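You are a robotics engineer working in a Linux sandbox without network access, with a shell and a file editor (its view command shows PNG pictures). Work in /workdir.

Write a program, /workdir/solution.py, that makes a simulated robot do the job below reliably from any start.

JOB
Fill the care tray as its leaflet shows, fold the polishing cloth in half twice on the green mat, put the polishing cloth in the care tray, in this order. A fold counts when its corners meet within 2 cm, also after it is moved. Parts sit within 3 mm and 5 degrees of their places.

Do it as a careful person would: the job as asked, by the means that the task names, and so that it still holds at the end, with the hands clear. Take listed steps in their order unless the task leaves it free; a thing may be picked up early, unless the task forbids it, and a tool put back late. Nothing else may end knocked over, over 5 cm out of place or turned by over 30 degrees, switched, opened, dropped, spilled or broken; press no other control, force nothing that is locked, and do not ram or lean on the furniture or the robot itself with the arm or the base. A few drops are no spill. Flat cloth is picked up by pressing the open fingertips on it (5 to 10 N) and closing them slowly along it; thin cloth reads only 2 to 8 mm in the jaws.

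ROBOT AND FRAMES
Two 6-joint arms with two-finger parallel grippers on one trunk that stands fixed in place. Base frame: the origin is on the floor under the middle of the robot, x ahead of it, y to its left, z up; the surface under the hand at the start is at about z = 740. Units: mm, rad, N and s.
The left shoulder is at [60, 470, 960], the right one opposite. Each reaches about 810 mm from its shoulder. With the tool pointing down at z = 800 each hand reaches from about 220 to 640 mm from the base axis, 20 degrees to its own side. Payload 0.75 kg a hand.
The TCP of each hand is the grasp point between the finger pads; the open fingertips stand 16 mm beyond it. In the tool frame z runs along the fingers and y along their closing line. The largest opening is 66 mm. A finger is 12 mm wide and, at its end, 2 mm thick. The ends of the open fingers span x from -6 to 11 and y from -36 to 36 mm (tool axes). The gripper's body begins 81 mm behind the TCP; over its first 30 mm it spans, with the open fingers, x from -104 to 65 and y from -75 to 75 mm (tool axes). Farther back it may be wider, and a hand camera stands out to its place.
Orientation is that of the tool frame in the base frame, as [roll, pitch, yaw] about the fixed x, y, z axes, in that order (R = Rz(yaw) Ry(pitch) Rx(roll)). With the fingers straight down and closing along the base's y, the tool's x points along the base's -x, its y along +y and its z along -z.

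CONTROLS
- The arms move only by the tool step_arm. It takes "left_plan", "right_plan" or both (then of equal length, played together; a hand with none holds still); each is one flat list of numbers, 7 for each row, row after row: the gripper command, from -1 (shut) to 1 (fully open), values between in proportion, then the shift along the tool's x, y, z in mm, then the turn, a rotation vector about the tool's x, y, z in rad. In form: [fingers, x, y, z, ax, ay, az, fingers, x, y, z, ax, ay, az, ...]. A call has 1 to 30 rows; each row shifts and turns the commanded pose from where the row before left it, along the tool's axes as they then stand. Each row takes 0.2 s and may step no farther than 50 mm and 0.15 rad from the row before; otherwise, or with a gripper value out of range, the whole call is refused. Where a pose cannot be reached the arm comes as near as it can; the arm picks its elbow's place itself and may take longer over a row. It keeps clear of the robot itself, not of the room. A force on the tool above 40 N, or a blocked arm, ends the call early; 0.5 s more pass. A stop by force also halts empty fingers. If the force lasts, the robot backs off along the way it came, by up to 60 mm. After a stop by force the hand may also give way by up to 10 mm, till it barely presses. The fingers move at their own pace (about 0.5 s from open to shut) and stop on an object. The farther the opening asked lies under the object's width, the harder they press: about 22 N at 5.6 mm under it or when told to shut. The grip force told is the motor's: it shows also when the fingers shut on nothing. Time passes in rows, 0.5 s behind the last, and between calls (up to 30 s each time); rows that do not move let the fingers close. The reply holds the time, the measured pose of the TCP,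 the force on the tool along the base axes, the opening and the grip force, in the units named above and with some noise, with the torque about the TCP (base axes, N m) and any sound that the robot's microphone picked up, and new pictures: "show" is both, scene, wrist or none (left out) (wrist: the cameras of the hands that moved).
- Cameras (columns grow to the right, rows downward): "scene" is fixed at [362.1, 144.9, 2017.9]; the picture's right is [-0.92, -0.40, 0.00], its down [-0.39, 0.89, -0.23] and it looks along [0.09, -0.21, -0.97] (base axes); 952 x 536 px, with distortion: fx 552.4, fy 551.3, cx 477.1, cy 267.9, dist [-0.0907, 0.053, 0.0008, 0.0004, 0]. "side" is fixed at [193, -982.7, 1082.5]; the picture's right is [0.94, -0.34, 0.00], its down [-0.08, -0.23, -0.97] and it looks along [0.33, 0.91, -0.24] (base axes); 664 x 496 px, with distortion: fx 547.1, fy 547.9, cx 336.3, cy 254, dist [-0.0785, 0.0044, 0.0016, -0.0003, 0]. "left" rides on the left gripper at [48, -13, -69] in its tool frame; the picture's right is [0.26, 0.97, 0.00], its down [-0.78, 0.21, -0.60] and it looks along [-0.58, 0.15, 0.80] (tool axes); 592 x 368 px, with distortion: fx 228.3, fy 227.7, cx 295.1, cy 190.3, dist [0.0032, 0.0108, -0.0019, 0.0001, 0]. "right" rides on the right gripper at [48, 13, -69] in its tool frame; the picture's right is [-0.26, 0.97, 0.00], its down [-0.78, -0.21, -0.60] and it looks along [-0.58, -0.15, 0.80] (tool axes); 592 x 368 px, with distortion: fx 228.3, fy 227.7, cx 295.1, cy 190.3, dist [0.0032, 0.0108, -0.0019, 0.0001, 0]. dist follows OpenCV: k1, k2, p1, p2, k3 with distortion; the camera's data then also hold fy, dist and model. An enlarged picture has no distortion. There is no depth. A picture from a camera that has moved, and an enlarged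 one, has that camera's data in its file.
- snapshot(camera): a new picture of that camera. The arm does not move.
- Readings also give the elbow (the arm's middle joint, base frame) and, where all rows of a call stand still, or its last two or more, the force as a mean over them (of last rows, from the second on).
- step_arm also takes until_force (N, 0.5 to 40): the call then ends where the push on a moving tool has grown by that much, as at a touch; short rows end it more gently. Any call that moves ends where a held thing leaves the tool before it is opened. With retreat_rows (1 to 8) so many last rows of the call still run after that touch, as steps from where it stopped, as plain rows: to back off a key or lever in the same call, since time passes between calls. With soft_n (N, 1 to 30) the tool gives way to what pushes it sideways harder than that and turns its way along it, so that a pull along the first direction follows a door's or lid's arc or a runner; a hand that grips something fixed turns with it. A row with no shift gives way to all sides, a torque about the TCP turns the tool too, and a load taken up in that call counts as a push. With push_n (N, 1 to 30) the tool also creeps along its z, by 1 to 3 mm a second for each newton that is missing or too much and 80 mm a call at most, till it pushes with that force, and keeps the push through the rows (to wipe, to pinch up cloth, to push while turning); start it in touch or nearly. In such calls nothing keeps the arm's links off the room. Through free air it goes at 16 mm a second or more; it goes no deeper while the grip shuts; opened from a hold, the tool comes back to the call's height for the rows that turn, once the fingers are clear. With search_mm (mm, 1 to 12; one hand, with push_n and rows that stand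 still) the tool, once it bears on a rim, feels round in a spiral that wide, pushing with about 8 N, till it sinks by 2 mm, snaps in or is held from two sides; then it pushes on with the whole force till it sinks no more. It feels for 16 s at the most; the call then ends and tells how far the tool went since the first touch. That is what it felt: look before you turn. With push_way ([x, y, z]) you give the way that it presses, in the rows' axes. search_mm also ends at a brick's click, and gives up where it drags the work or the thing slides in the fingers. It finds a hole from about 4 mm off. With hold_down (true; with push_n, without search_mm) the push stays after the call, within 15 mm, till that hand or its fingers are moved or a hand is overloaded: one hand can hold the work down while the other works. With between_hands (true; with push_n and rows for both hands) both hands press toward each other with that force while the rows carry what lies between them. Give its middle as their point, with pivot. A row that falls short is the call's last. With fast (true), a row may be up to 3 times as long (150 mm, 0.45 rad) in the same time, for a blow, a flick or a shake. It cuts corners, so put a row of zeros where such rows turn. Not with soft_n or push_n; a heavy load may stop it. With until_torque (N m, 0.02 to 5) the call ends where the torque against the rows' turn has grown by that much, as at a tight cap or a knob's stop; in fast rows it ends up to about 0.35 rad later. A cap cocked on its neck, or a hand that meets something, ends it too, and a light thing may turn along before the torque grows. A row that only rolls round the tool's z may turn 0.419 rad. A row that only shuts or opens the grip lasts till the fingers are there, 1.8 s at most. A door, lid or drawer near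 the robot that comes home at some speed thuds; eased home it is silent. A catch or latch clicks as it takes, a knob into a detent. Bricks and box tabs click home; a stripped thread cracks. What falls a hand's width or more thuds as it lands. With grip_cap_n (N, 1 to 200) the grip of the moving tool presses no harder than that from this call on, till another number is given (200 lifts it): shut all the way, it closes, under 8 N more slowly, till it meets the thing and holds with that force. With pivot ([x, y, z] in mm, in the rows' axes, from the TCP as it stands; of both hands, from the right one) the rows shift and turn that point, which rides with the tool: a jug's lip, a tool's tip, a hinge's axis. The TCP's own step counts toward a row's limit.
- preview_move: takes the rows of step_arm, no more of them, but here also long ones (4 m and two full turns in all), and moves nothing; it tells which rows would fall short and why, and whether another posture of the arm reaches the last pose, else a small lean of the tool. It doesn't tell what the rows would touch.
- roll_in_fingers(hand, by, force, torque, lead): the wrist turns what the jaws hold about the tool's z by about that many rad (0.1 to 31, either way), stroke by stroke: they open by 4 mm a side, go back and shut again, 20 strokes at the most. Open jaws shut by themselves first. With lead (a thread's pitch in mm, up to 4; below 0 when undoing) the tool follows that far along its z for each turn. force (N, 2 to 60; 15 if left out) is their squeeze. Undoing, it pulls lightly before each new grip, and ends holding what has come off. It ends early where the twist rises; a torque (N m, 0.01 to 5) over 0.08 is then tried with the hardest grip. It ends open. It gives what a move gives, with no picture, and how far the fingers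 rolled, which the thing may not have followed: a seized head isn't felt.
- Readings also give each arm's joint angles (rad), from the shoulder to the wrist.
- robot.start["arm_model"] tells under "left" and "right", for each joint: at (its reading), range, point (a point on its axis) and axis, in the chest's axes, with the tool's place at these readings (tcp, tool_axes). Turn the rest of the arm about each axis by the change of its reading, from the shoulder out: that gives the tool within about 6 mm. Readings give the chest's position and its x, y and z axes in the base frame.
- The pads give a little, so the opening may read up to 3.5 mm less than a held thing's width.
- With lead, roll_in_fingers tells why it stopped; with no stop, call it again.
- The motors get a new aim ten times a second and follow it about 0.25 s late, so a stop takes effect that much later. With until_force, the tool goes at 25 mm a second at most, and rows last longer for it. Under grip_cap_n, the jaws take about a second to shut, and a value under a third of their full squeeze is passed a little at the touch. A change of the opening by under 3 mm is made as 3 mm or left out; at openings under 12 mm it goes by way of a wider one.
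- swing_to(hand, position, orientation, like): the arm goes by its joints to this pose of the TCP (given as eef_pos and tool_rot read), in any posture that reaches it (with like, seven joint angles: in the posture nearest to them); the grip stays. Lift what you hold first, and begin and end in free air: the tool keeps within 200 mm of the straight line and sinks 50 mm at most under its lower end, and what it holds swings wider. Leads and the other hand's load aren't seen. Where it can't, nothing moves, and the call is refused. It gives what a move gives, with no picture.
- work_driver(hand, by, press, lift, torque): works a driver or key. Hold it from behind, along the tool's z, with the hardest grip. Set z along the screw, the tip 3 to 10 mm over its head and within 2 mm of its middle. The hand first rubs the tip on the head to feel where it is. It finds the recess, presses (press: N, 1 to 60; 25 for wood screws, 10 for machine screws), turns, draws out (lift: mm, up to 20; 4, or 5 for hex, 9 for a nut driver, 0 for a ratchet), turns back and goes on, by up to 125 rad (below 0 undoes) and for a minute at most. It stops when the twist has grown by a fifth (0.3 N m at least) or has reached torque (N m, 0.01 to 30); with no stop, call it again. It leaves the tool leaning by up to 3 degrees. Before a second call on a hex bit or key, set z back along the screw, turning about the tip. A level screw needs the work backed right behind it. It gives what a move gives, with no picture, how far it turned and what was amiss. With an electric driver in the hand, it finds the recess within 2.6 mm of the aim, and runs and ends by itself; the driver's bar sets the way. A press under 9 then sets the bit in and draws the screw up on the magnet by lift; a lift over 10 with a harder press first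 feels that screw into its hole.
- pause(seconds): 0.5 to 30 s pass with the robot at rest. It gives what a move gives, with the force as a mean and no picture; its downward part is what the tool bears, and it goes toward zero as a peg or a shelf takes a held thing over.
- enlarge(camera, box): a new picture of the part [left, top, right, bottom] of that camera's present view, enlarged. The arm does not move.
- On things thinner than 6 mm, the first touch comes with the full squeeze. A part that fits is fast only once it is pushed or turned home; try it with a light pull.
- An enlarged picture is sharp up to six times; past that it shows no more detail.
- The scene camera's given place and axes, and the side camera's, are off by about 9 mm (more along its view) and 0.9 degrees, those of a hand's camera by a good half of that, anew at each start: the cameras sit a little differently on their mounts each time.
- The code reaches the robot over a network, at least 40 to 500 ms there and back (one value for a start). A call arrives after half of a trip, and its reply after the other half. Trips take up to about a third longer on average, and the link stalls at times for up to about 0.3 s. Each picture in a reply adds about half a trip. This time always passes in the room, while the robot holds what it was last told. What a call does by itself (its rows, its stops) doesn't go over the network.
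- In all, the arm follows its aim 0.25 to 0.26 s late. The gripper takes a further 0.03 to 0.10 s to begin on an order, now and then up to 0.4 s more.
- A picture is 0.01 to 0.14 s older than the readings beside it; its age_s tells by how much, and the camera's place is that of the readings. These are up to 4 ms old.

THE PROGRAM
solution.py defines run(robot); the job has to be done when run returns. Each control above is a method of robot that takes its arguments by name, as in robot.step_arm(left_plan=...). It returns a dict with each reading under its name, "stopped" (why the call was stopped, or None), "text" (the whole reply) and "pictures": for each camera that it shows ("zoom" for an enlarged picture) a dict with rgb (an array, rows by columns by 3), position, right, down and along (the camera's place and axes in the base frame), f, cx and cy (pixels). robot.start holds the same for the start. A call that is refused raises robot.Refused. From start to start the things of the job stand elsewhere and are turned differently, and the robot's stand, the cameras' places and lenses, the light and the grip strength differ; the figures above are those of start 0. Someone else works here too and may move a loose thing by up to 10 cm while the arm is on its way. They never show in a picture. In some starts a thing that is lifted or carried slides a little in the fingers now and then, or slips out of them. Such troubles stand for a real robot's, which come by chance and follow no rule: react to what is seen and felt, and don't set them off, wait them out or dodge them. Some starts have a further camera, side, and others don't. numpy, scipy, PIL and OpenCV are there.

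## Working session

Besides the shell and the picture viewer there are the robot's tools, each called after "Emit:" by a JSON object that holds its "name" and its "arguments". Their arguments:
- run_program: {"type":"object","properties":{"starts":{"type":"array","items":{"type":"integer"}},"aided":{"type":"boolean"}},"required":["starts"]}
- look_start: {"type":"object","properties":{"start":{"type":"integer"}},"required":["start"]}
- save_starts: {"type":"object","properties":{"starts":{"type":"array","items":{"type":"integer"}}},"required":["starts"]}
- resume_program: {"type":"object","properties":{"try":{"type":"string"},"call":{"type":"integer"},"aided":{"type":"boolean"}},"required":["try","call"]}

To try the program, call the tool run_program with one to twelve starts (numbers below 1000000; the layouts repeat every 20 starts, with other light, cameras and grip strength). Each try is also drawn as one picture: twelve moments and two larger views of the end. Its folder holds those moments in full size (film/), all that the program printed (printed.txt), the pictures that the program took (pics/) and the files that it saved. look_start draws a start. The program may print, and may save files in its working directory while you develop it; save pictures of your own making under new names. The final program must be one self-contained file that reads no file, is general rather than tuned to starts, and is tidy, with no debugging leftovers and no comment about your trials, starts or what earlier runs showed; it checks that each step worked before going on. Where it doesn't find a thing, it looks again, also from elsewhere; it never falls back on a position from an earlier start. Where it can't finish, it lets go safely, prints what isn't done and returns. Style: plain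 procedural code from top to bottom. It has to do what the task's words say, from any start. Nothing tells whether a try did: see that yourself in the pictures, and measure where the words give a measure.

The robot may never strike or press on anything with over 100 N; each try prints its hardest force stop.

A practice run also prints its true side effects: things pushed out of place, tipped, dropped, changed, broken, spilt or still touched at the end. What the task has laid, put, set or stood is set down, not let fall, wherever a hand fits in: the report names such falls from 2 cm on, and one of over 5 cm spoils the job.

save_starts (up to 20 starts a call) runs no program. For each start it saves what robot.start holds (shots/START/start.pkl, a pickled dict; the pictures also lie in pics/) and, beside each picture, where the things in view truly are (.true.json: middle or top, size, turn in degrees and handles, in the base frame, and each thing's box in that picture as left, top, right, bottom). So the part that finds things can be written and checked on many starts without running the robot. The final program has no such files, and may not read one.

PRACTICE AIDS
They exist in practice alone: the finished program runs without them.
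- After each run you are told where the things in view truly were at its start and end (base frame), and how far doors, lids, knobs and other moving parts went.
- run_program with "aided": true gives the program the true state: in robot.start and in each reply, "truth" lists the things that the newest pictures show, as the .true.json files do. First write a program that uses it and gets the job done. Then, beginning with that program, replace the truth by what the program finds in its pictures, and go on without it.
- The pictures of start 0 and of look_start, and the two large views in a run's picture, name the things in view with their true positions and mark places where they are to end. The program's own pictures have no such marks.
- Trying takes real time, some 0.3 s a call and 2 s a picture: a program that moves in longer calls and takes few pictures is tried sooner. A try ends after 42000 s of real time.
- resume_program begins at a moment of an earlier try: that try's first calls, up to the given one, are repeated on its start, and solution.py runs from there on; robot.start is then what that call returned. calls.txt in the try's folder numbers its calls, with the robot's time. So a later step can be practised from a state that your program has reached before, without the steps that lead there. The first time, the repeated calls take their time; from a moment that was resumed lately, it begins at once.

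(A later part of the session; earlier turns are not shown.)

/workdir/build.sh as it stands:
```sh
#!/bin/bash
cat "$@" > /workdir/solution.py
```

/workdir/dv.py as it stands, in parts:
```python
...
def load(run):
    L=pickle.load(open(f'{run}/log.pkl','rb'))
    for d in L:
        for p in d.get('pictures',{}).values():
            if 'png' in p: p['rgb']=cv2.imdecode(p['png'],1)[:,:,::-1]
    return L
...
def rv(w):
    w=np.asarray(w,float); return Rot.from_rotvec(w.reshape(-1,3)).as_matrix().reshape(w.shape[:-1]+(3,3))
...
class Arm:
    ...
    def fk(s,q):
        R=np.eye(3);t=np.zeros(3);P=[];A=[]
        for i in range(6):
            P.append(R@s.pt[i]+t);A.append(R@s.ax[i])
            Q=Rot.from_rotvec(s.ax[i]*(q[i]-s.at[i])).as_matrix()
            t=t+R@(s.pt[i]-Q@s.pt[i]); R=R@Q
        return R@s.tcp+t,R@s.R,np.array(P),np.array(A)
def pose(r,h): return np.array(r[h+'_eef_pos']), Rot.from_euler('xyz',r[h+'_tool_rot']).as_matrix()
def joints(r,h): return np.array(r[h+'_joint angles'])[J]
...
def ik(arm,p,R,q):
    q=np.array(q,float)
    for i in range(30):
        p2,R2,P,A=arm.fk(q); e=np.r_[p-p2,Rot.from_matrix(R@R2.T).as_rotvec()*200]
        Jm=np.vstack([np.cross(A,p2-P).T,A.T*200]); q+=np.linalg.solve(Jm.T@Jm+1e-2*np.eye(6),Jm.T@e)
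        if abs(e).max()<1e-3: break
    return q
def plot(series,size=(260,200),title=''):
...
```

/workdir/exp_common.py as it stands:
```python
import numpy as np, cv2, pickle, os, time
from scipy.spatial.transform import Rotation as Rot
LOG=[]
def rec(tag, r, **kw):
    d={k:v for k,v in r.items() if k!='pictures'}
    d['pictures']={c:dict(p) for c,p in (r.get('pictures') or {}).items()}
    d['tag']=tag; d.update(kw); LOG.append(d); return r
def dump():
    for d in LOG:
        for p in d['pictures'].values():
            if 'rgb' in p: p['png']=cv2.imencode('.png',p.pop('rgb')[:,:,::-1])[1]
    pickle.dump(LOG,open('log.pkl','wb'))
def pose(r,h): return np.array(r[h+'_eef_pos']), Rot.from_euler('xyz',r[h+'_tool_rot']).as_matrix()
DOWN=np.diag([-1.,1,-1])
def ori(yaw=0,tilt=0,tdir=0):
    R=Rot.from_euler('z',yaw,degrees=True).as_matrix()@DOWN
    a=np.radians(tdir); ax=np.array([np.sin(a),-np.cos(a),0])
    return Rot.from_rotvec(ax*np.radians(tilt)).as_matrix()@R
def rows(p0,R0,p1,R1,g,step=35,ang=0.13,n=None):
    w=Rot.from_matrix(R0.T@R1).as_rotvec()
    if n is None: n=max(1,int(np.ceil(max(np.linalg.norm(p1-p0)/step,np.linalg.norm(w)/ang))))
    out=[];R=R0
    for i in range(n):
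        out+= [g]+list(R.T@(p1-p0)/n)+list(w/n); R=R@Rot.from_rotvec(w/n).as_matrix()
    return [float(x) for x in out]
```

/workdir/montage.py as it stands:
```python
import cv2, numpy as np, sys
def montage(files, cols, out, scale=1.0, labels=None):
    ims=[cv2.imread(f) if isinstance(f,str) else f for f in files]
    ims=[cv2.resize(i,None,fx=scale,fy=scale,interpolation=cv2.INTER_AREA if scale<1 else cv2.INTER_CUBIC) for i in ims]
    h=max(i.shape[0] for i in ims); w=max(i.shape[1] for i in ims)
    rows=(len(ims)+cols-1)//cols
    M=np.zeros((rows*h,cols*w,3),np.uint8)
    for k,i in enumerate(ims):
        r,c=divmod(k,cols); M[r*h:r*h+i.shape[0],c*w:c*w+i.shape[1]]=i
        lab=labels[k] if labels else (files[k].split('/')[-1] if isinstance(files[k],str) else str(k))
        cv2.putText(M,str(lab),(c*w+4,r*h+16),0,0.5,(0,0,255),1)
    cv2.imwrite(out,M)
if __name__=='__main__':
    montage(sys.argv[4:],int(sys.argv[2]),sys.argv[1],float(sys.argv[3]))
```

View /workdir/v/a.png

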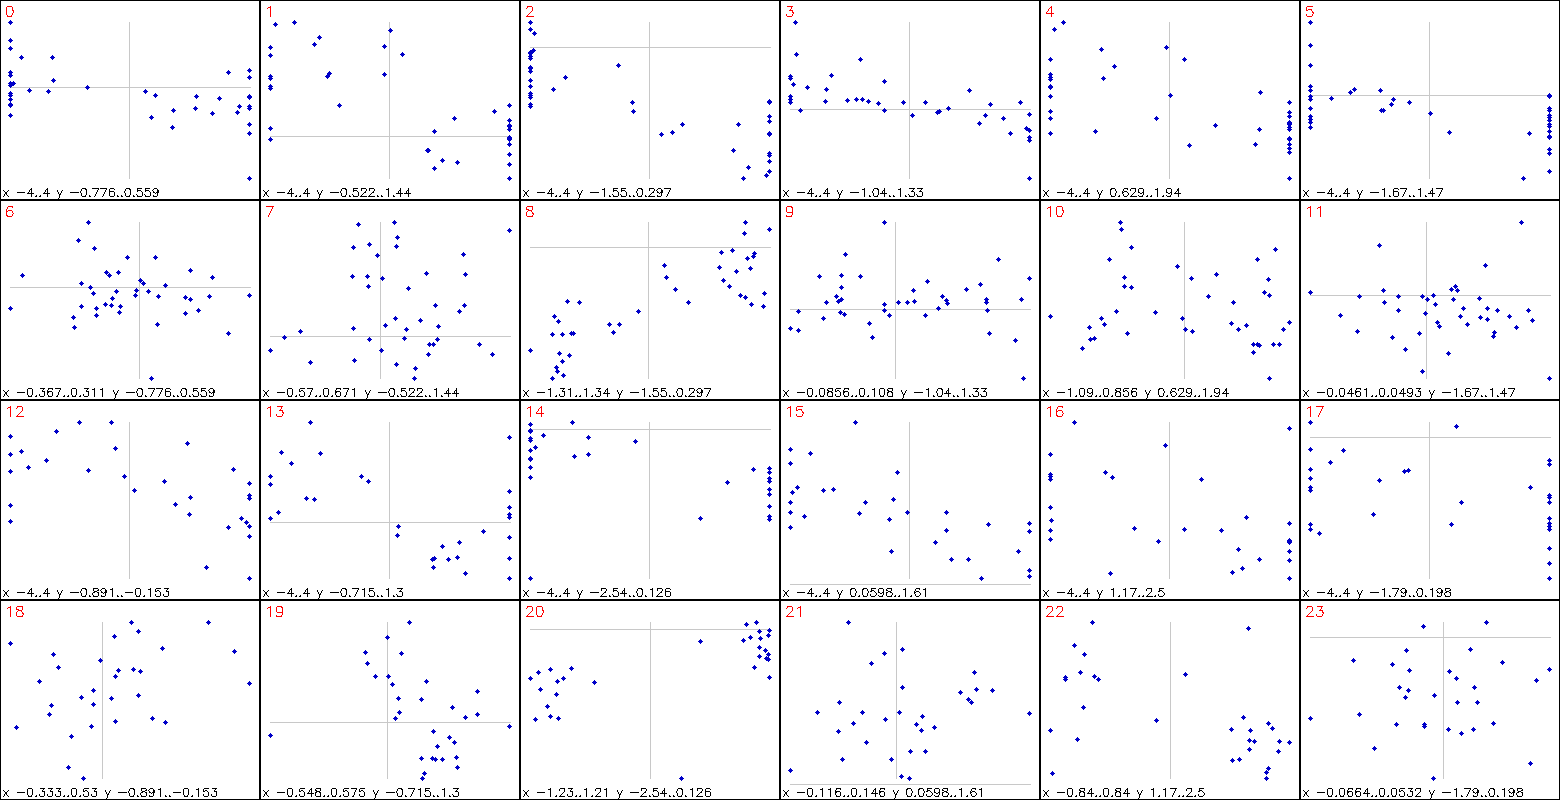

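```bash
cd /workdir; cat > a3.py <<'E'
from dv import *
L=load('runs/003_start2')
ims=[]
for hi,h in enumerate(['right','left']):
    arm=Arm(L[0],h); p0,R0=pose(L[0],h)
    E=[];S=[];JI=[];G=[];prev=(p0,R0)
    for d in L[1:]:
        if d['hand']!=h: continue
        p,R=d['cmd']
        qr=joints(d,h); qc=ik(arm,p,R,qr)
        w=Rot.from_matrix(R.T@prev[1]).as_rotvec()
        qb=ik(arm,p+(prev[0]-p)*.2,R@rv(w*.2),qc); prev=(p,R)
        pp,RR,P,A=arm.fk(qr); Jm=np.vstack([np.cross(A,p0-P).T,A.T])
        tq=lambda i,X:np.cross(X-P[i],[0,0,-1])@A[i]/300
        E.append(qr-qc);S.append(qc-qb);JI.append(np.linalg.inv(Jm));G.append([0,tq(1,P[4]),tq(2,P[4]),tq(3,pp),tq(4,pp),0])
    E,S,JI,G=map(np.array,(E,S,JI,G))
    def pred(x): return JI@x[:6]-np.tanh(S/.01)*x[6:12]+G*x[12:18]+x[18:24]
    s=least_squares(lambda x:np.r_[(pred(x)-E).ravel(),x[18:]*.3,x[12:18]*.01],np.zeros(24),loss='soft_l1',f_scale=.001); x=s.x
    print(h,x[:3],np.degrees(x[3:6]),np.degrees(Rot.from_matrix(np.diag([-1.,1,-1])@R0.T).as_rotvec()),'\n db',np.degrees(x[6:12]),'sag',np.degrees(x[12:18]),'const',np.degrees(x[18:]),'res',np.degrees((pred(x)-E).std(0)))
    E2=E-JI@x[:6]-G*x[12:18]
    ims+=[plot([(np.clip(np.degrees(S[:,j]),-4,4),np.degrees(E2[:,j]))]) for j in range(6)]
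montage(ims,6,'v/a.png')
E
python3 a3.py
```

```text
right [0.97 0.9  6.23] [ 0.69 -0.43 -0.04] [ 0.72 -0.51 -0.32] 
 db [0.11 0.63 0.38 0.16 0.17 0.25] sag [ 0.    0.66  0.39  0.16  0.59 -0.  ] const [ 0.   -0.14 -0.02  0.05 -0.08 -0.03] res [0.16 0.28 0.23 0.17 0.2  0.21]
left [0.92 0.13 4.88] [ 0.58 -0.94  0.04] [ 1.07 -1.2  -0.1 ] 
 db [0.11 0.56 0.44 0.09 0.26 0.12] sag [ 0.    0.26  0.85  1.02  0.39 -0.  ] const [ 0.    0.24 -0.05  0.01  0.15 -0.12] res [0.13 0.21 0.23 0.14 0.24 0.18]
```

View /workdir/v/a.png

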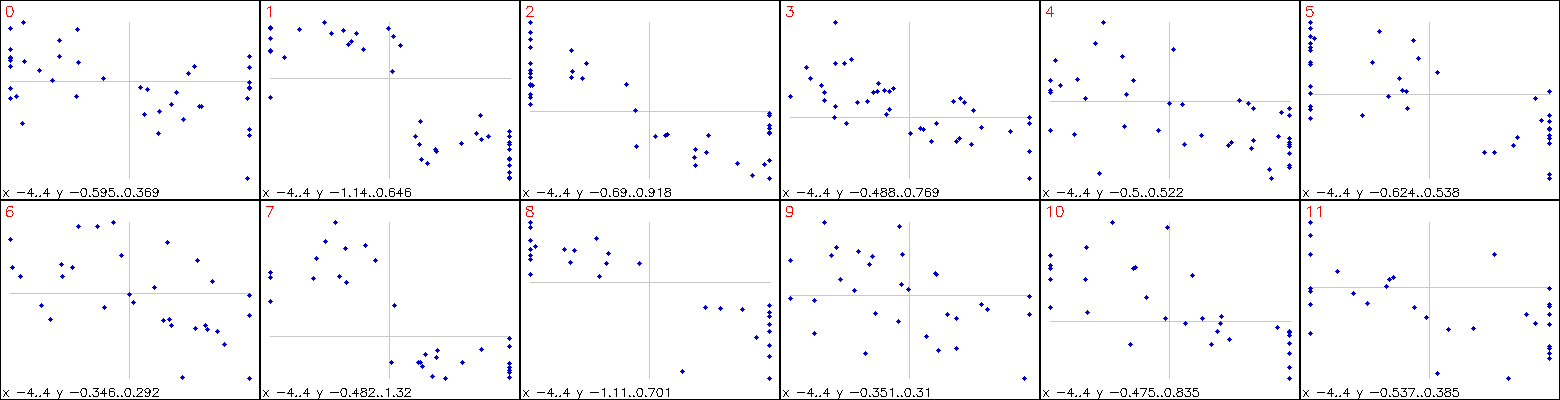

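```bash
cd /workdir; cat >> exp_common.py <<'E'
np.set_printoptions(precision=2,suppress=True,linewidth=170)
def zoom_at(robot,cam,pic,P,half):
    d=np.array(P,float)-pic['position']; z=d@pic['along']
    u,v=pic['cx']+pic['f']*(d@pic['right'])/z, pic['cy']+pic['f']*(d@pic['down'])/z
    H,W=pic['rgb'].shape[:2]; b=half*pic['f']/z; a=b*W/H
    return robot.enlarge(camera=cam,box=[float(max(0,u-a)),float(max(0,v-b)),float(min(W,u+a)),float(min(H,v+b))])
E
cat > e2.py <<'E'
def run(robot):
    r=rec('start',robot.start)
    T={t['name']+('_top' if 'top' in t else ''):t for t in r['truth']}
    mat=np.array(T['green mat_top']['top']); tray=mat+[0,-305,0]
    C={h:pose(r,h) for h in ('left','right')}
    def go(h,p,R,g,show='none',tag='go',still=0,n=None,**kw):
        p=np.array(p,float)
        pl=rows(*C[h],p,R,g,n=n)+[g,0,0,0,0,0,0]*still
        r=robot.step_arm(**{h+'_plan':pl},show=show,**kw)
        C[h]=(p,R); rec(tag,r,hand=h,cmd=(p,R))
        q,Q=pose(r,h)
        if tag!='step': print(tag,h,p,np.round(q-p,1),np.round(np.degrees(Rot.from_matrix(Q@R.T).as_rotvec()),2),r[h+'_force'],r['stopped'],r['time_s'])
        return r
    p=np.array([tray[0]-100,tray[1],850.])
    go('right',p+[0,0,50],ori(),1)
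    go('right',p,ori(),1)
    for i in range(3): go('right',p,ori(),1,still=3)
    print(robot.preview_move(right_plan=[1,0,0,10,0,0,0])['text'])
    print(robot.preview_move(right_plan=[1,-500,0,10,0,0,0])['text'])
    for ax in (2,0,1):
        for s in [-1]*10+[1]*20+[-1]*20+[1]*10:
            p=p+np.eye(3)[ax]*s; go('right',p,ori(),1,tag='step')
    side=robot.start['pictures']['side']; print(side['position'])
    p=np.array([tray[0]-100,tray[1]-50,900.]); az=np.degrees(np.arctan2(*(p-side['position'])[[1,0]]))
    for yaw,g in [(az-90,1),(az,1),(az,-.5),(az-45,1)]:
        r=go('right',p,ori(yaw),g,still=2); q,Q=pose(r,'right')
        rec('side',zoom_at(robot,'side',side,q+[0,0,100],150)); rec('side',zoom_at(robot,'side',side,q+[0,0,30],60))
    p=np.array([mat[0]-150,mat[1]-165,790.])
    go('right',p+[0,0,100],ori(),1); go('right',p,ori(),-1)
    r=go('right',p-[0,0,50],ori(),-1,until_force=3,n=10); print(r['text'])
    for i in range(2): r=robot.step_arm(right_plan=[-1,0,0,0,0,0,0]*2); print(r['right_eef_pos'],r['right_force'],r['right_tool_rot'])
    r=robot.step_arm(right_plan=[-1,0,0,-20,0,0,0]); print(r['right_eef_pos'],r['right_force'],r['right_tool_rot'])
    r=robot.step_arm(right_plan=[-1,0,0,15,0,0,0]); print(r['right_eef_pos'],r['right_force'],r['right_tool_rot'])
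    r=robot.step_arm(right_plan=[-1,0,0,0,0,0,0]*10,push_n=6); print(r['text'])
    r=robot.step_arm(right_plan=[-1,0,0,0,0,0,0]*2); print(r['right_eef_pos'],r['right_force'],r['right_tool_rot'])
    r=robot.step_arm(right_plan=[-1,0,0,-20,0,0,0]); print(r['right_eef_pos'],r['right_force'],r['right_tool_rot'])
    r=robot.step_arm(right_plan=[-1,0,0,-40,0,0,0]); print(r['right_eef_pos'],r['right_force'],r['right_tool_rot'])
    dump()
E
./build.sh exp_common.py e2.py
```

```text
(no output)
```

Emit:
{"name": "run_program", "arguments": {"starts": [2], "aided": true}}

```text
start 2: the program ran to its end; ended at 188 s after 210 calls; force stops 0; side effects: none; picture: runs/004_start2/film.png
truly, at the start (base frame, mm): polish tin middle [659.0, 257.0, 758.0], turned -84.0 degrees; oil bottle middle [431.0, 317.0, 784.0], turned -110.0 degrees; wax brush middle [576.0, 201.0, 781.0], turned 81.0 degrees; beech touch up pen middle [500.0, 220.0, 792.0], turned -90.0 degrees; white touch up pen middle [500.0, 300.0, 792.0], turned -90.0 degrees; beech filler stick middle [585.0, 294.0, 770.0], turned -67.0 degrees; white filler stick middle [360.0, 213.0, 770.0], turned 85.0 degrees; polishing cloth middle [479.0, -26.0, 745.0], its own corners [[321.0, 93.0, 743.0], [353.0, -183.0, 743.0], [636.0, -136.0, 743.0], [608.0, 118.0, 743.0]], 94% lying open; green mat top [470.0, -15.0, 742.0], turned -90.0 degrees; care tray top [526.0, -320.0, 744.0], turned -90.0 degrees; care tray middle [470.0, -320.0, 755.0], turned -90.0 degrees; small drawer box middle [570.0, 580.0, 762.0], turned -90.0 degrees
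truly, at the end (base frame, mm): polish tin middle [659.0, 257.0, 758.0], turned -84.0 degrees; oil bottle middle [431.0, 317.0, 784.0], turned -110.0 degrees; wax brush middle [576.0, 201.0, 781.0], turned 81.0 degrees; beech touch up pen middle [500.0, 220.0, 792.0], turned -90.0 degrees; white touch up pen middle [500.0, 300.0, 792.0], turned -90.0 degrees; beech filler stick middle [585.0, 294.0, 770.0], turned -67.0 degrees; white filler stick middle [360.0, 213.0, 770.0], turned 85.0 degrees; polishing cloth middle [479.0, -26.0, 745.0], its own corners [[321.0, 93.0, 743.0], [353.0, -183.0, 743.0], [636.0, -136.0, 743.0], [608.0, 118.0, 743.0]], 94% lying open; green mat top [470.0, -15.0, 742.0], turned -90.0 degrees; care tray top [526.0, -320.0, 744.0], turned -90.0 degrees; care tray middle [470.0, -320.0, 755.0], turned -90.0 degrees; small drawer box middle [570.0, 580.0, 762.0], turned -90.0 degrees
7.4] [ 0.49 -0.23  0.02] [0.7, 0.6, 1.1] None 175.8
go right [ 320. -180.  740.] [ 2.5  2.1 19.4] [ 0.32 -0.   -0.32] [-0.2, 0.4, 0.7] stopped in row 9 (right hand): the force on the tool changed by as much as was asked; the commanded pose now lies on the row's line, as far along as the tool got 178.3
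time_s: 178.3
left_eef_pos: [309.4, 732.1, 997.6]
left_tool_rot: [-3.121, -0.017, -3.14]
left_force: [-0.5, 0.6, 0.1]
left_wrist_torque: [-0.04, 0.0, 0.0]
left_finger_gap: 65.9
left_finger_force: 0.1
left_joint angles: [-0.812, 0.045, 0.0, 1.724, 0.002, 1.398, -0.81]
left_elbow: [109.8, 523.0, 1257.0]
right_eef_pos: [322.5, -177.9, 759.4]
right_tool_rot: [3.136, 0.0, 3.136]
right_force: [-0.2, 0.4, 0.7]
right_wrist_torque: [0.05, 0.01, -0.01]
right_finger_gap: 0.0
right_finger_force: 24.3
right_joint angles: [0.838, 0.522, 0.0, 1.929, 0.005, 0.688, 0.836]
right_elbow: [195.0, -320.9, 1190.0]
right joints allow a turn about the tool's z of: [2.094, -3.84]
chest position: [0.0, 0.0, 960.0]
chest axes: [[1.0, 0.0, 0.0], [0.0, 1.0, 0.0], [0.0, 0.0, 1.0]]
stopped in row 9 (right hand): the force on the tool changed by as much as was asked; the commanded pose now lies on the row's line, as far along as the tool got
[322.6, -178.0, 759.3] [1.5, 2.0, 2.0] [3.138, 0.002, 3.136]
[322.6, -178.0, 759.4] [1.0, 1.6, 2.7] [3.138, 0.002, 3.136]
[321.6, -179.2, 773.8] [2.5, 2.4, -3.1] [3.141, 0.0, 3.136]
[323.3, -177.2, 769.1] [0.3, -0.1, 1.0] [3.131, 0.009, 3.136]
time_s: 184.8
left_eef_pos: [309.4, 732.1, 997.6]
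left_tool_rot: [-3.121, -0.017, -3.14]
left_force: [-0.1, -0.4, -1.1]
left_mean force: [0.0, -0.08, -0.08]
left_wrist_torque: [-0.01, -0.04, -0.04]
left_finger_gap: 65.9
left_finger_force: 0.0
left_joint angles: [-0.812, 0.045, 0.0, 1.724, 0.002, 1.398, -0.81]
left_elbow: [109.8, 523.0, 1257.0]
right_eef_pos: [323.5, -176.8, 759.5]
right_tool_rot: [3.129, 0.01, 3.136]
right_force: [1.0, 1.1, 2.9]
right_mean force: [-0.57, -1.02, 7.11]
right_wrist_torque: [0.08, -0.08, -0.01]
right_finger_gap: 0.0
right_finger_force: 24.0
right_joint angles: [0.838, 0.518, 0.0, 1.936, 0.0, 0.674, 0.841]
right_elbow: [194.2, -320.8, 1190.9]
right joints allow a turn about the tool's z of: [2.094, -3.84]
chest position: [0.0, 0.0, 960.0]
chest axes: [[1.0, 0.0, 0.0], [0.0, 1.0, 0.0], [0.0, 0.0, 1.0]]
[323.4, -176.8, 759.5] [1.2, 0.9, 0.4] [3.131, 0.01, 3.136]
[320.8, -180.1, 771.5] [1.9, 1.3, -3.2] [-3.138, -0.002, 3.136]
[319.0, -182.4, 809.1] [0.1, 0.9, -2.2] [-3.133, -0.006, 3.136]
```

```bash
cd /workdir; head -14 runs/004_start2/printed.txt | cut -c1-400; cat > a4.py <<'E'
from dv import *
L=load('runs/004_start2'); h='right'; arm=Arm(L[0],h)
S=[d for d in L if d['tag']=='step']; ims=[]
P=np.array([pose(d,h)[0] for d in S]); Cm=np.array([d['cmd'][0] for d in S])
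Qr=np.array([ik(arm,*pose(d,h),joints(d,h)) for d in S]); Qc=np.array([ik(arm,*d['cmd'],joints(d,h)) for d in S])
t=np.arange(len(S))
for a in range(3): ims.append(plot([(t,P[:,a]-Cm[0,a]),(t,Cm[:,a]-Cm[0,a])],(500,260),'xyz'[a]))
for j in range(6): ims.append(plot([(t,np.degrees(Qr[:,j]-Qc[0,j])),(t,np.degrees(Qc[:,j]-Qc[0,j]))],(500,260),f'j{j+1}'))
montage(ims,3,'v/a.png')
montage([d['pictures']['zoom']['rgb'][:,:,::-1] for d in L if d['tag']=='side'][:6],3,'v/b.png')
E
python3 a4.py
```

```text
go right [ 370. -320.  900.] [ 0.1  1.4 -3.7] [ 0.09  0.52 -0.03] [3.6, 1.1, -1.3] None 2.0
go right [ 370. -320.  850.] [2.1 2.8 4.3] [ 0.61 -0.52  0.03] [0.0, 0.3, 1.7] None 3.1
go right [ 370. -320.  850.] [1.8 2.6 3.8] [ 0.61 -0.4   0.03] [0.1, 1.0, 1.4] None 4.5
go right [ 370. -320.  850.] [1.6 2.5 3.5] [ 0.61 -0.4   0.03] [0.2, 0.9, 2.0] None 6.0
go right [ 370. -320.  850.] [1.4 2.4 3.3] [ 0.61 -0.4   0.03] [-0.2, 0.2, 0.3] None 7.5
every row is in reach
right hand would fall short: row 1 (row 1: the arm is stretched; short by 232.0 mm and 0.0 rad; no clear posture reaches the last pose from here)
[  -77.9 -1142.8  1330. ]
go right [ 370. -370.  900.] [-1.2  2.9 -4.2] [0.42 0.55 0.38] [1.6, 1.2, -0.7] None 163.4
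go right [ 370. -370.  900.] [-0.9  2.1 -3.4] [ 0.57  0.64 -0.4 ] [0.9, 0.2, -1.4] None 167.5
go right [ 370. -370.  900.] [-0.9  2.1 -3.3] [0.56 0.51 0.01] [1.4, 0.8, -1.2] None 169.4
go right [ 370. -370.  900.] [-1.1  2.5 -3.1] [0.65 0.59 0.2 ] [2.4, 0.9, -1.6] None 172.2
go right [ 320. -180.  890.] [-1.7 -0.4  2.8] [ 0.49 -0.29  0.09] [-2.0, -2.0, -0.5] None 174.5
go right [ 320. -180.  790.] [3.7 3.1 7.4] [ 0.49 -0.23  0.02] [0.7, 0.6, 1.1] None 175.8
```

View /workdir/v/a.png

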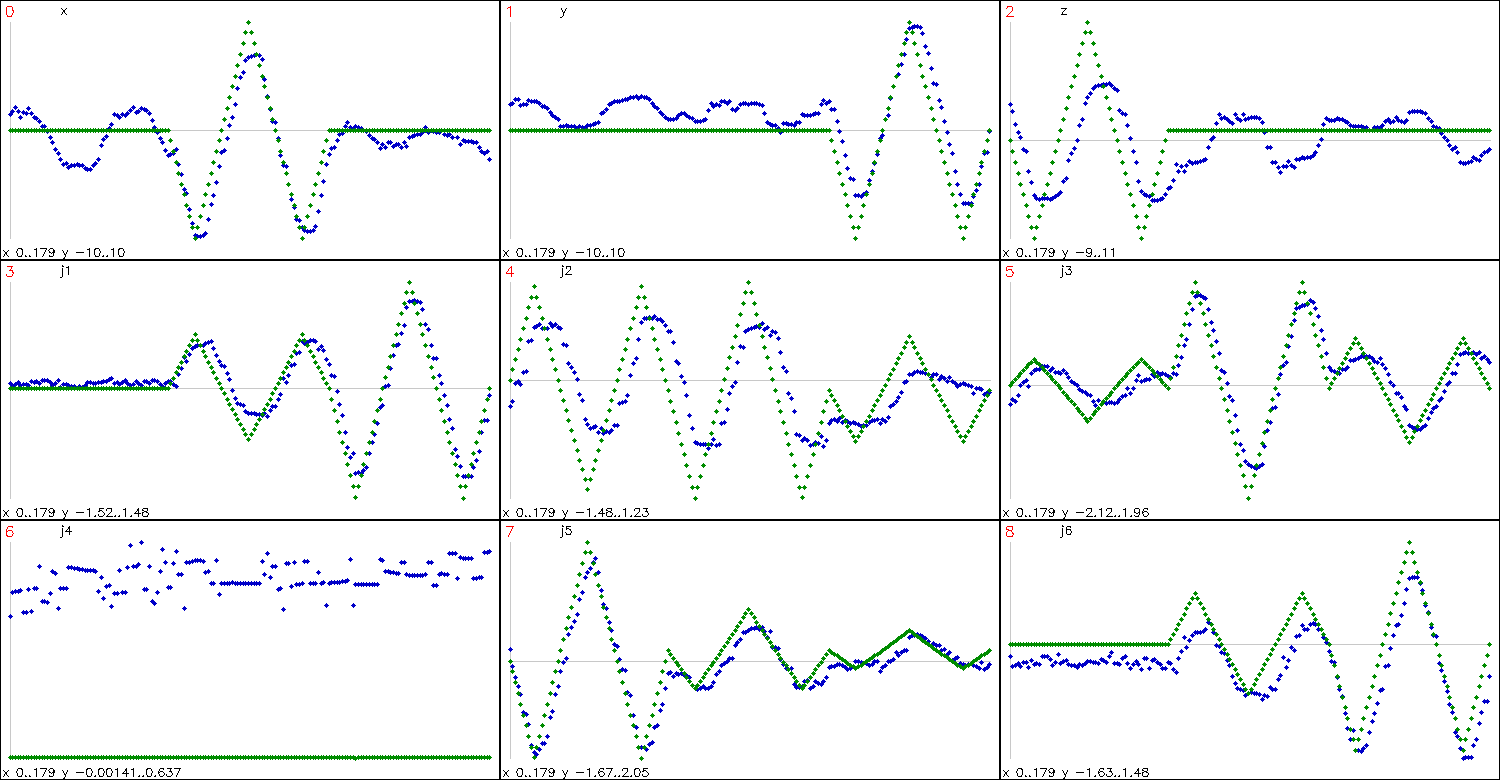

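View /workdir/v/b.png

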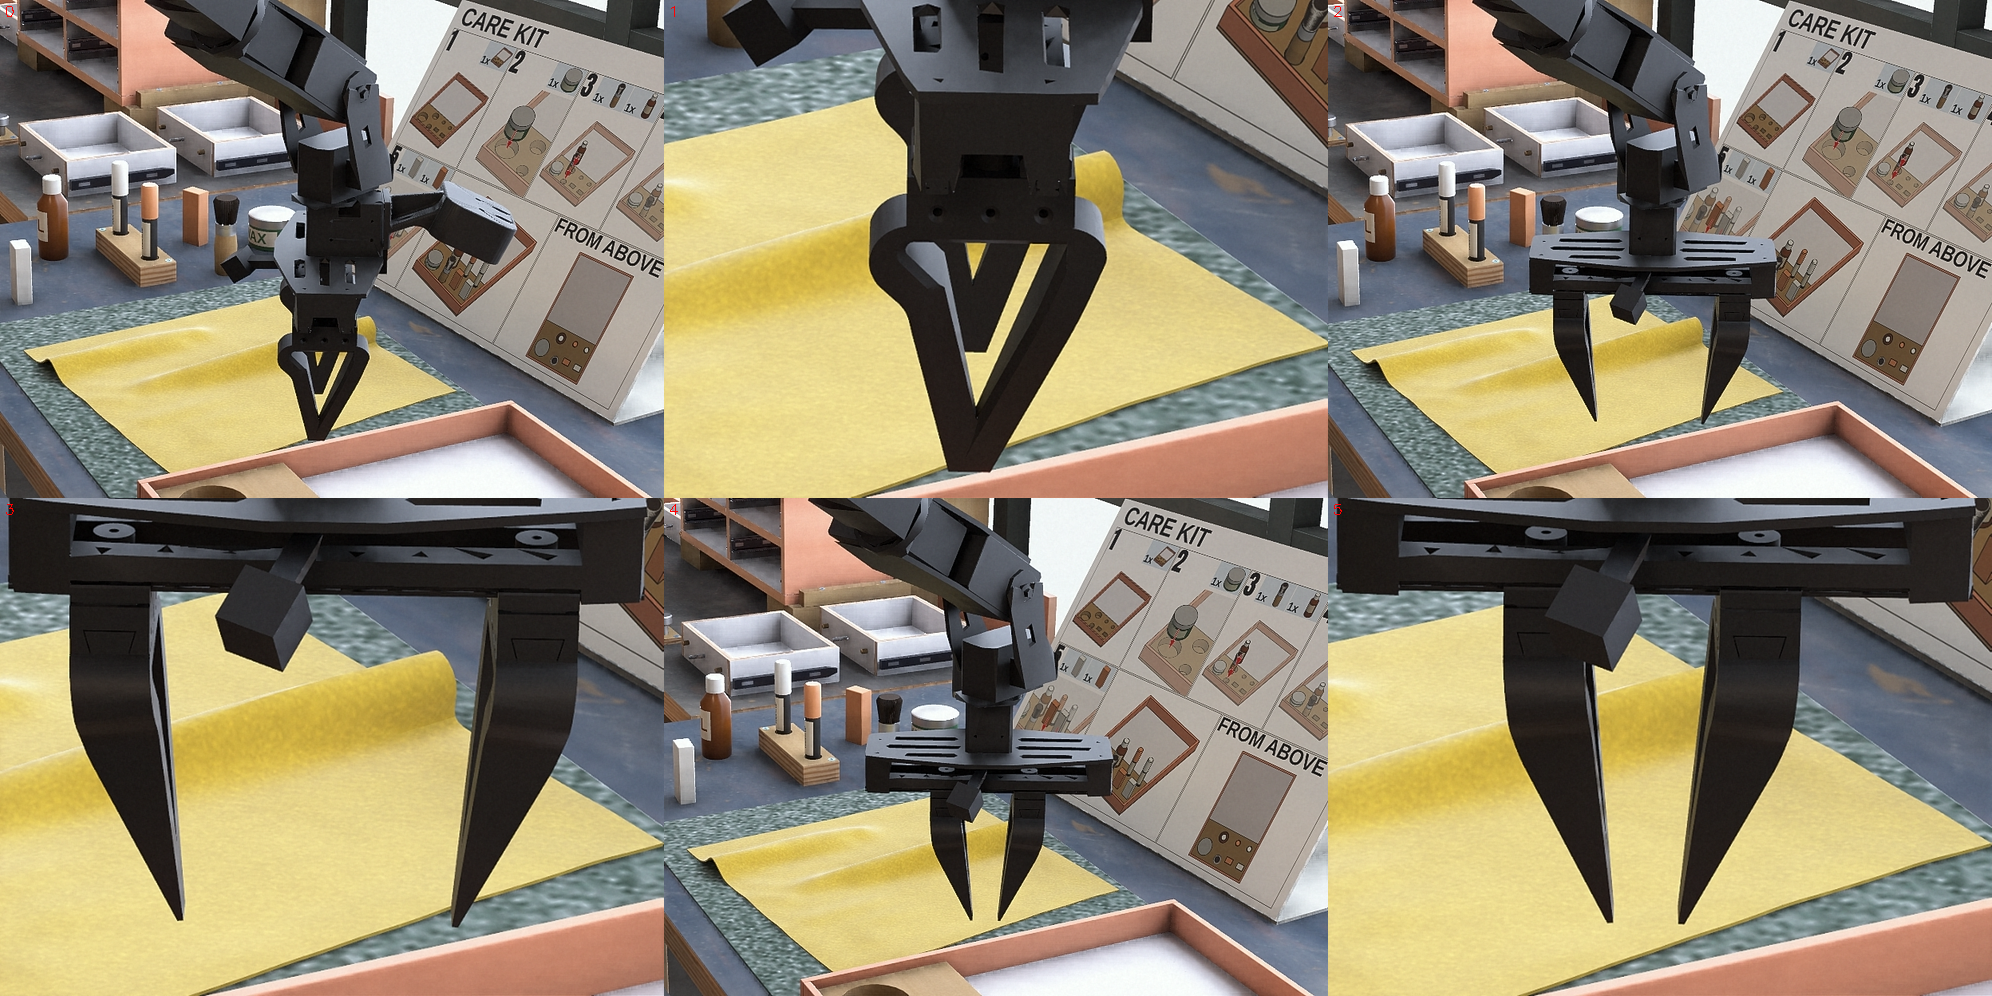

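```bash
cd /workdir
cat > e3.py <<'E'
def run(robot):
    r=rec('start',robot.start)
    T={t['name']+('_top' if 'top' in t else ''):t for t in r['truth']}
    mat=np.array(T['green mat_top']['top']); tray=mat+[0,-305,0]
    C={h:pose(r,h) for h in ('left','right')}
    def go(h,p,R,g,show='none',tag='go',still=0,n=None,**kw):
        p=np.array(p,float)
        pl=rows(*C[h],p,R,g,n=n)+[g,0,0,0,0,0,0]*still
        r=robot.step_arm(**{h+'_plan':pl},show=show,**kw)
        C[h]=(p,R); rec(tag,r,hand=h,cmd=(p,R))
        return r
    go('left',[300,350,1000],ori(),1)
    for h,s in (('right',-1),('left',1)):
        p=[mat[0]-90,mat[1]+s*30,830]; R=ori(s*10,10,-s*50)
        go(h,np.add(p,[0,0,100]),R,1)
        for g in (1,.5,0,-.5,-.8,-1):
            go(h,p,R,g,show='wrist',tag='finger',still=3)
            if g==1: rec('fzoom',robot.enlarge(camera=h,box=[170,80,430,242]),hand=h)
        go(h,[300,s*330,1000],ori(),1)
    for p,R in [([-120,0,860],ori()),([-170,-40,880],ori(20,10,0)),([-60,60,870],ori(-30,10,180)),([-100,-60,850],ori(-10,10,90)),([-100,0,900],ori(90)),([-130,30,830],ori(0))]:
        go('right',np.add(p,[tray[0],tray[1],0]),R,1,show='wrist',tag='tray',still=2)
        rec('tzoom',robot.enlarge(camera='right',box=[130,0,430,186]),hand='right')
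    go('right',[200,-650,1000],ori(),1)
    go('left',[200,650,1000],ori(),1)
    sc=robot.start['pictures']['scene']; sd=robot.start['pictures']['side']
    rec('scene',robot.snapshot(camera='scene'))
    rec('strayzoom',zoom_at(robot,'scene',sc,tray+[-100,0,20],120))
    for n in ['polish tin','oil bottle','wax brush','beech touch up pen','white filler stick']:
        rec('part',zoom_at(robot,'side',sd,T[n]['centre'],80),name=n)
    dump()
E
./build.sh exp_common.py e3.py
```

```text
(no output)
```

Emit:
{"name": "run_program", "arguments": {"starts": [5], "aided": true}}

```text
start 5: the program ran to its end; ended at 53 s after 40 calls; force stops 0; side effects: none; picture: runs/005_start5/film.png
truly, at the start (base frame, mm): polish tin middle [612.0, 318.0, 758.0], turned -7.0 degrees; oil bottle middle [294.0, 393.0, 784.0], turned -30.0 degrees; wax brush middle [376.0, 255.0, 781.0], turned -67.0 degrees; beech touch up pen middle [450.0, 220.0, 792.0], turned -90.0 degrees; white touch up pen middle [450.0, 300.0, 792.0], turned -90.0 degrees; beech filler stick middle [528.0, 281.0, 770.0], turned -44.0 degrees; white filler stick middle [427.0, 367.0, 770.0], turned -178.0 degrees; polishing cloth middle [425.0, -5.0, 744.0], its own corners [[283.0, 133.0, 743.0], [280.0, -144.0, 743.0], [566.0, -134.0, 743.0], [571.0, 122.0, 743.0]], 93% lying open; green mat top [420.0, -15.0, 742.0], turned -90.0 degrees; care tray top [476.0, -320.0, 744.0], turned -90.0 degrees; care tray middle [420.0, -320.0, 755.0], turned -90.0 degrees
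truly, at the end (base frame, mm): polish tin middle [612.0, 318.0, 758.0], turned -7.0 degrees; oil bottle middle [294.0, 393.0, 784.0], turned -30.0 degrees; wax brush middle [376.0, 255.0, 781.0], turned -67.0 degrees; beech touch up pen middle [450.0, 220.0, 792.0], turned -90.0 degrees; white touch up pen middle [450.0, 300.0, 792.0], turned -90.0 degrees; beech filler stick middle [528.0, 281.0, 770.0], turned -44.0 degrees; white filler stick middle [427.0, 367.0, 770.0], turned -178.0 degrees; polishing cloth middle [425.0, -5.0, 744.0], its own corners [[283.0, 133.0, 743.0], [280.0, -144.0, 743.0], [566.0, -134.0, 743.0], [571.0, 122.0, 743.0]], 93% lying open; green mat top [420.0, -15.0, 742.0], turned -90.0 degrees; care tray top [476.0, -320.0, 744.0], turned -90.0 degrees; riser side middle [315.0, -630.0, 780.0], turned 90.0 degrees; riser divider middle [385.0, -630.0, 780.0], turned 90.0 degrees; riser side middle [455.0, -630.0, 780.0], turned 90.0 degrees; small drawer box middle [520.0, 580.0, 762.0], turned -90.0 degrees; care tray middle [420.0, -320.0, 755.0], turned -90.0 degrees
```

```bash
cd /workdir; python3 - <<'E'
from dv import *
L=load('runs/005_start5')
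g=lambda t:[list(d['pictures'].values())[0]['rgb'][:,:,::-1] for d in L if d['tag']==t]
f=g('finger');z=g('fzoom')
print([d[d['hand']+'_finger_gap'] for d in L if d['tag']=='finger'])
montage([f[0],f[2],f[4],z[0],z[1],f[6]],3,'v/a.png')
montage(g('part')+g('tzoom')[:1],3,'v/b.png')
E
```

```text
[66.0, 49.9, 33.0, 16.9, 6.0, 0.0, 66.0, 49.9, 33.0, 16.9, 6.0, 0.0]
```

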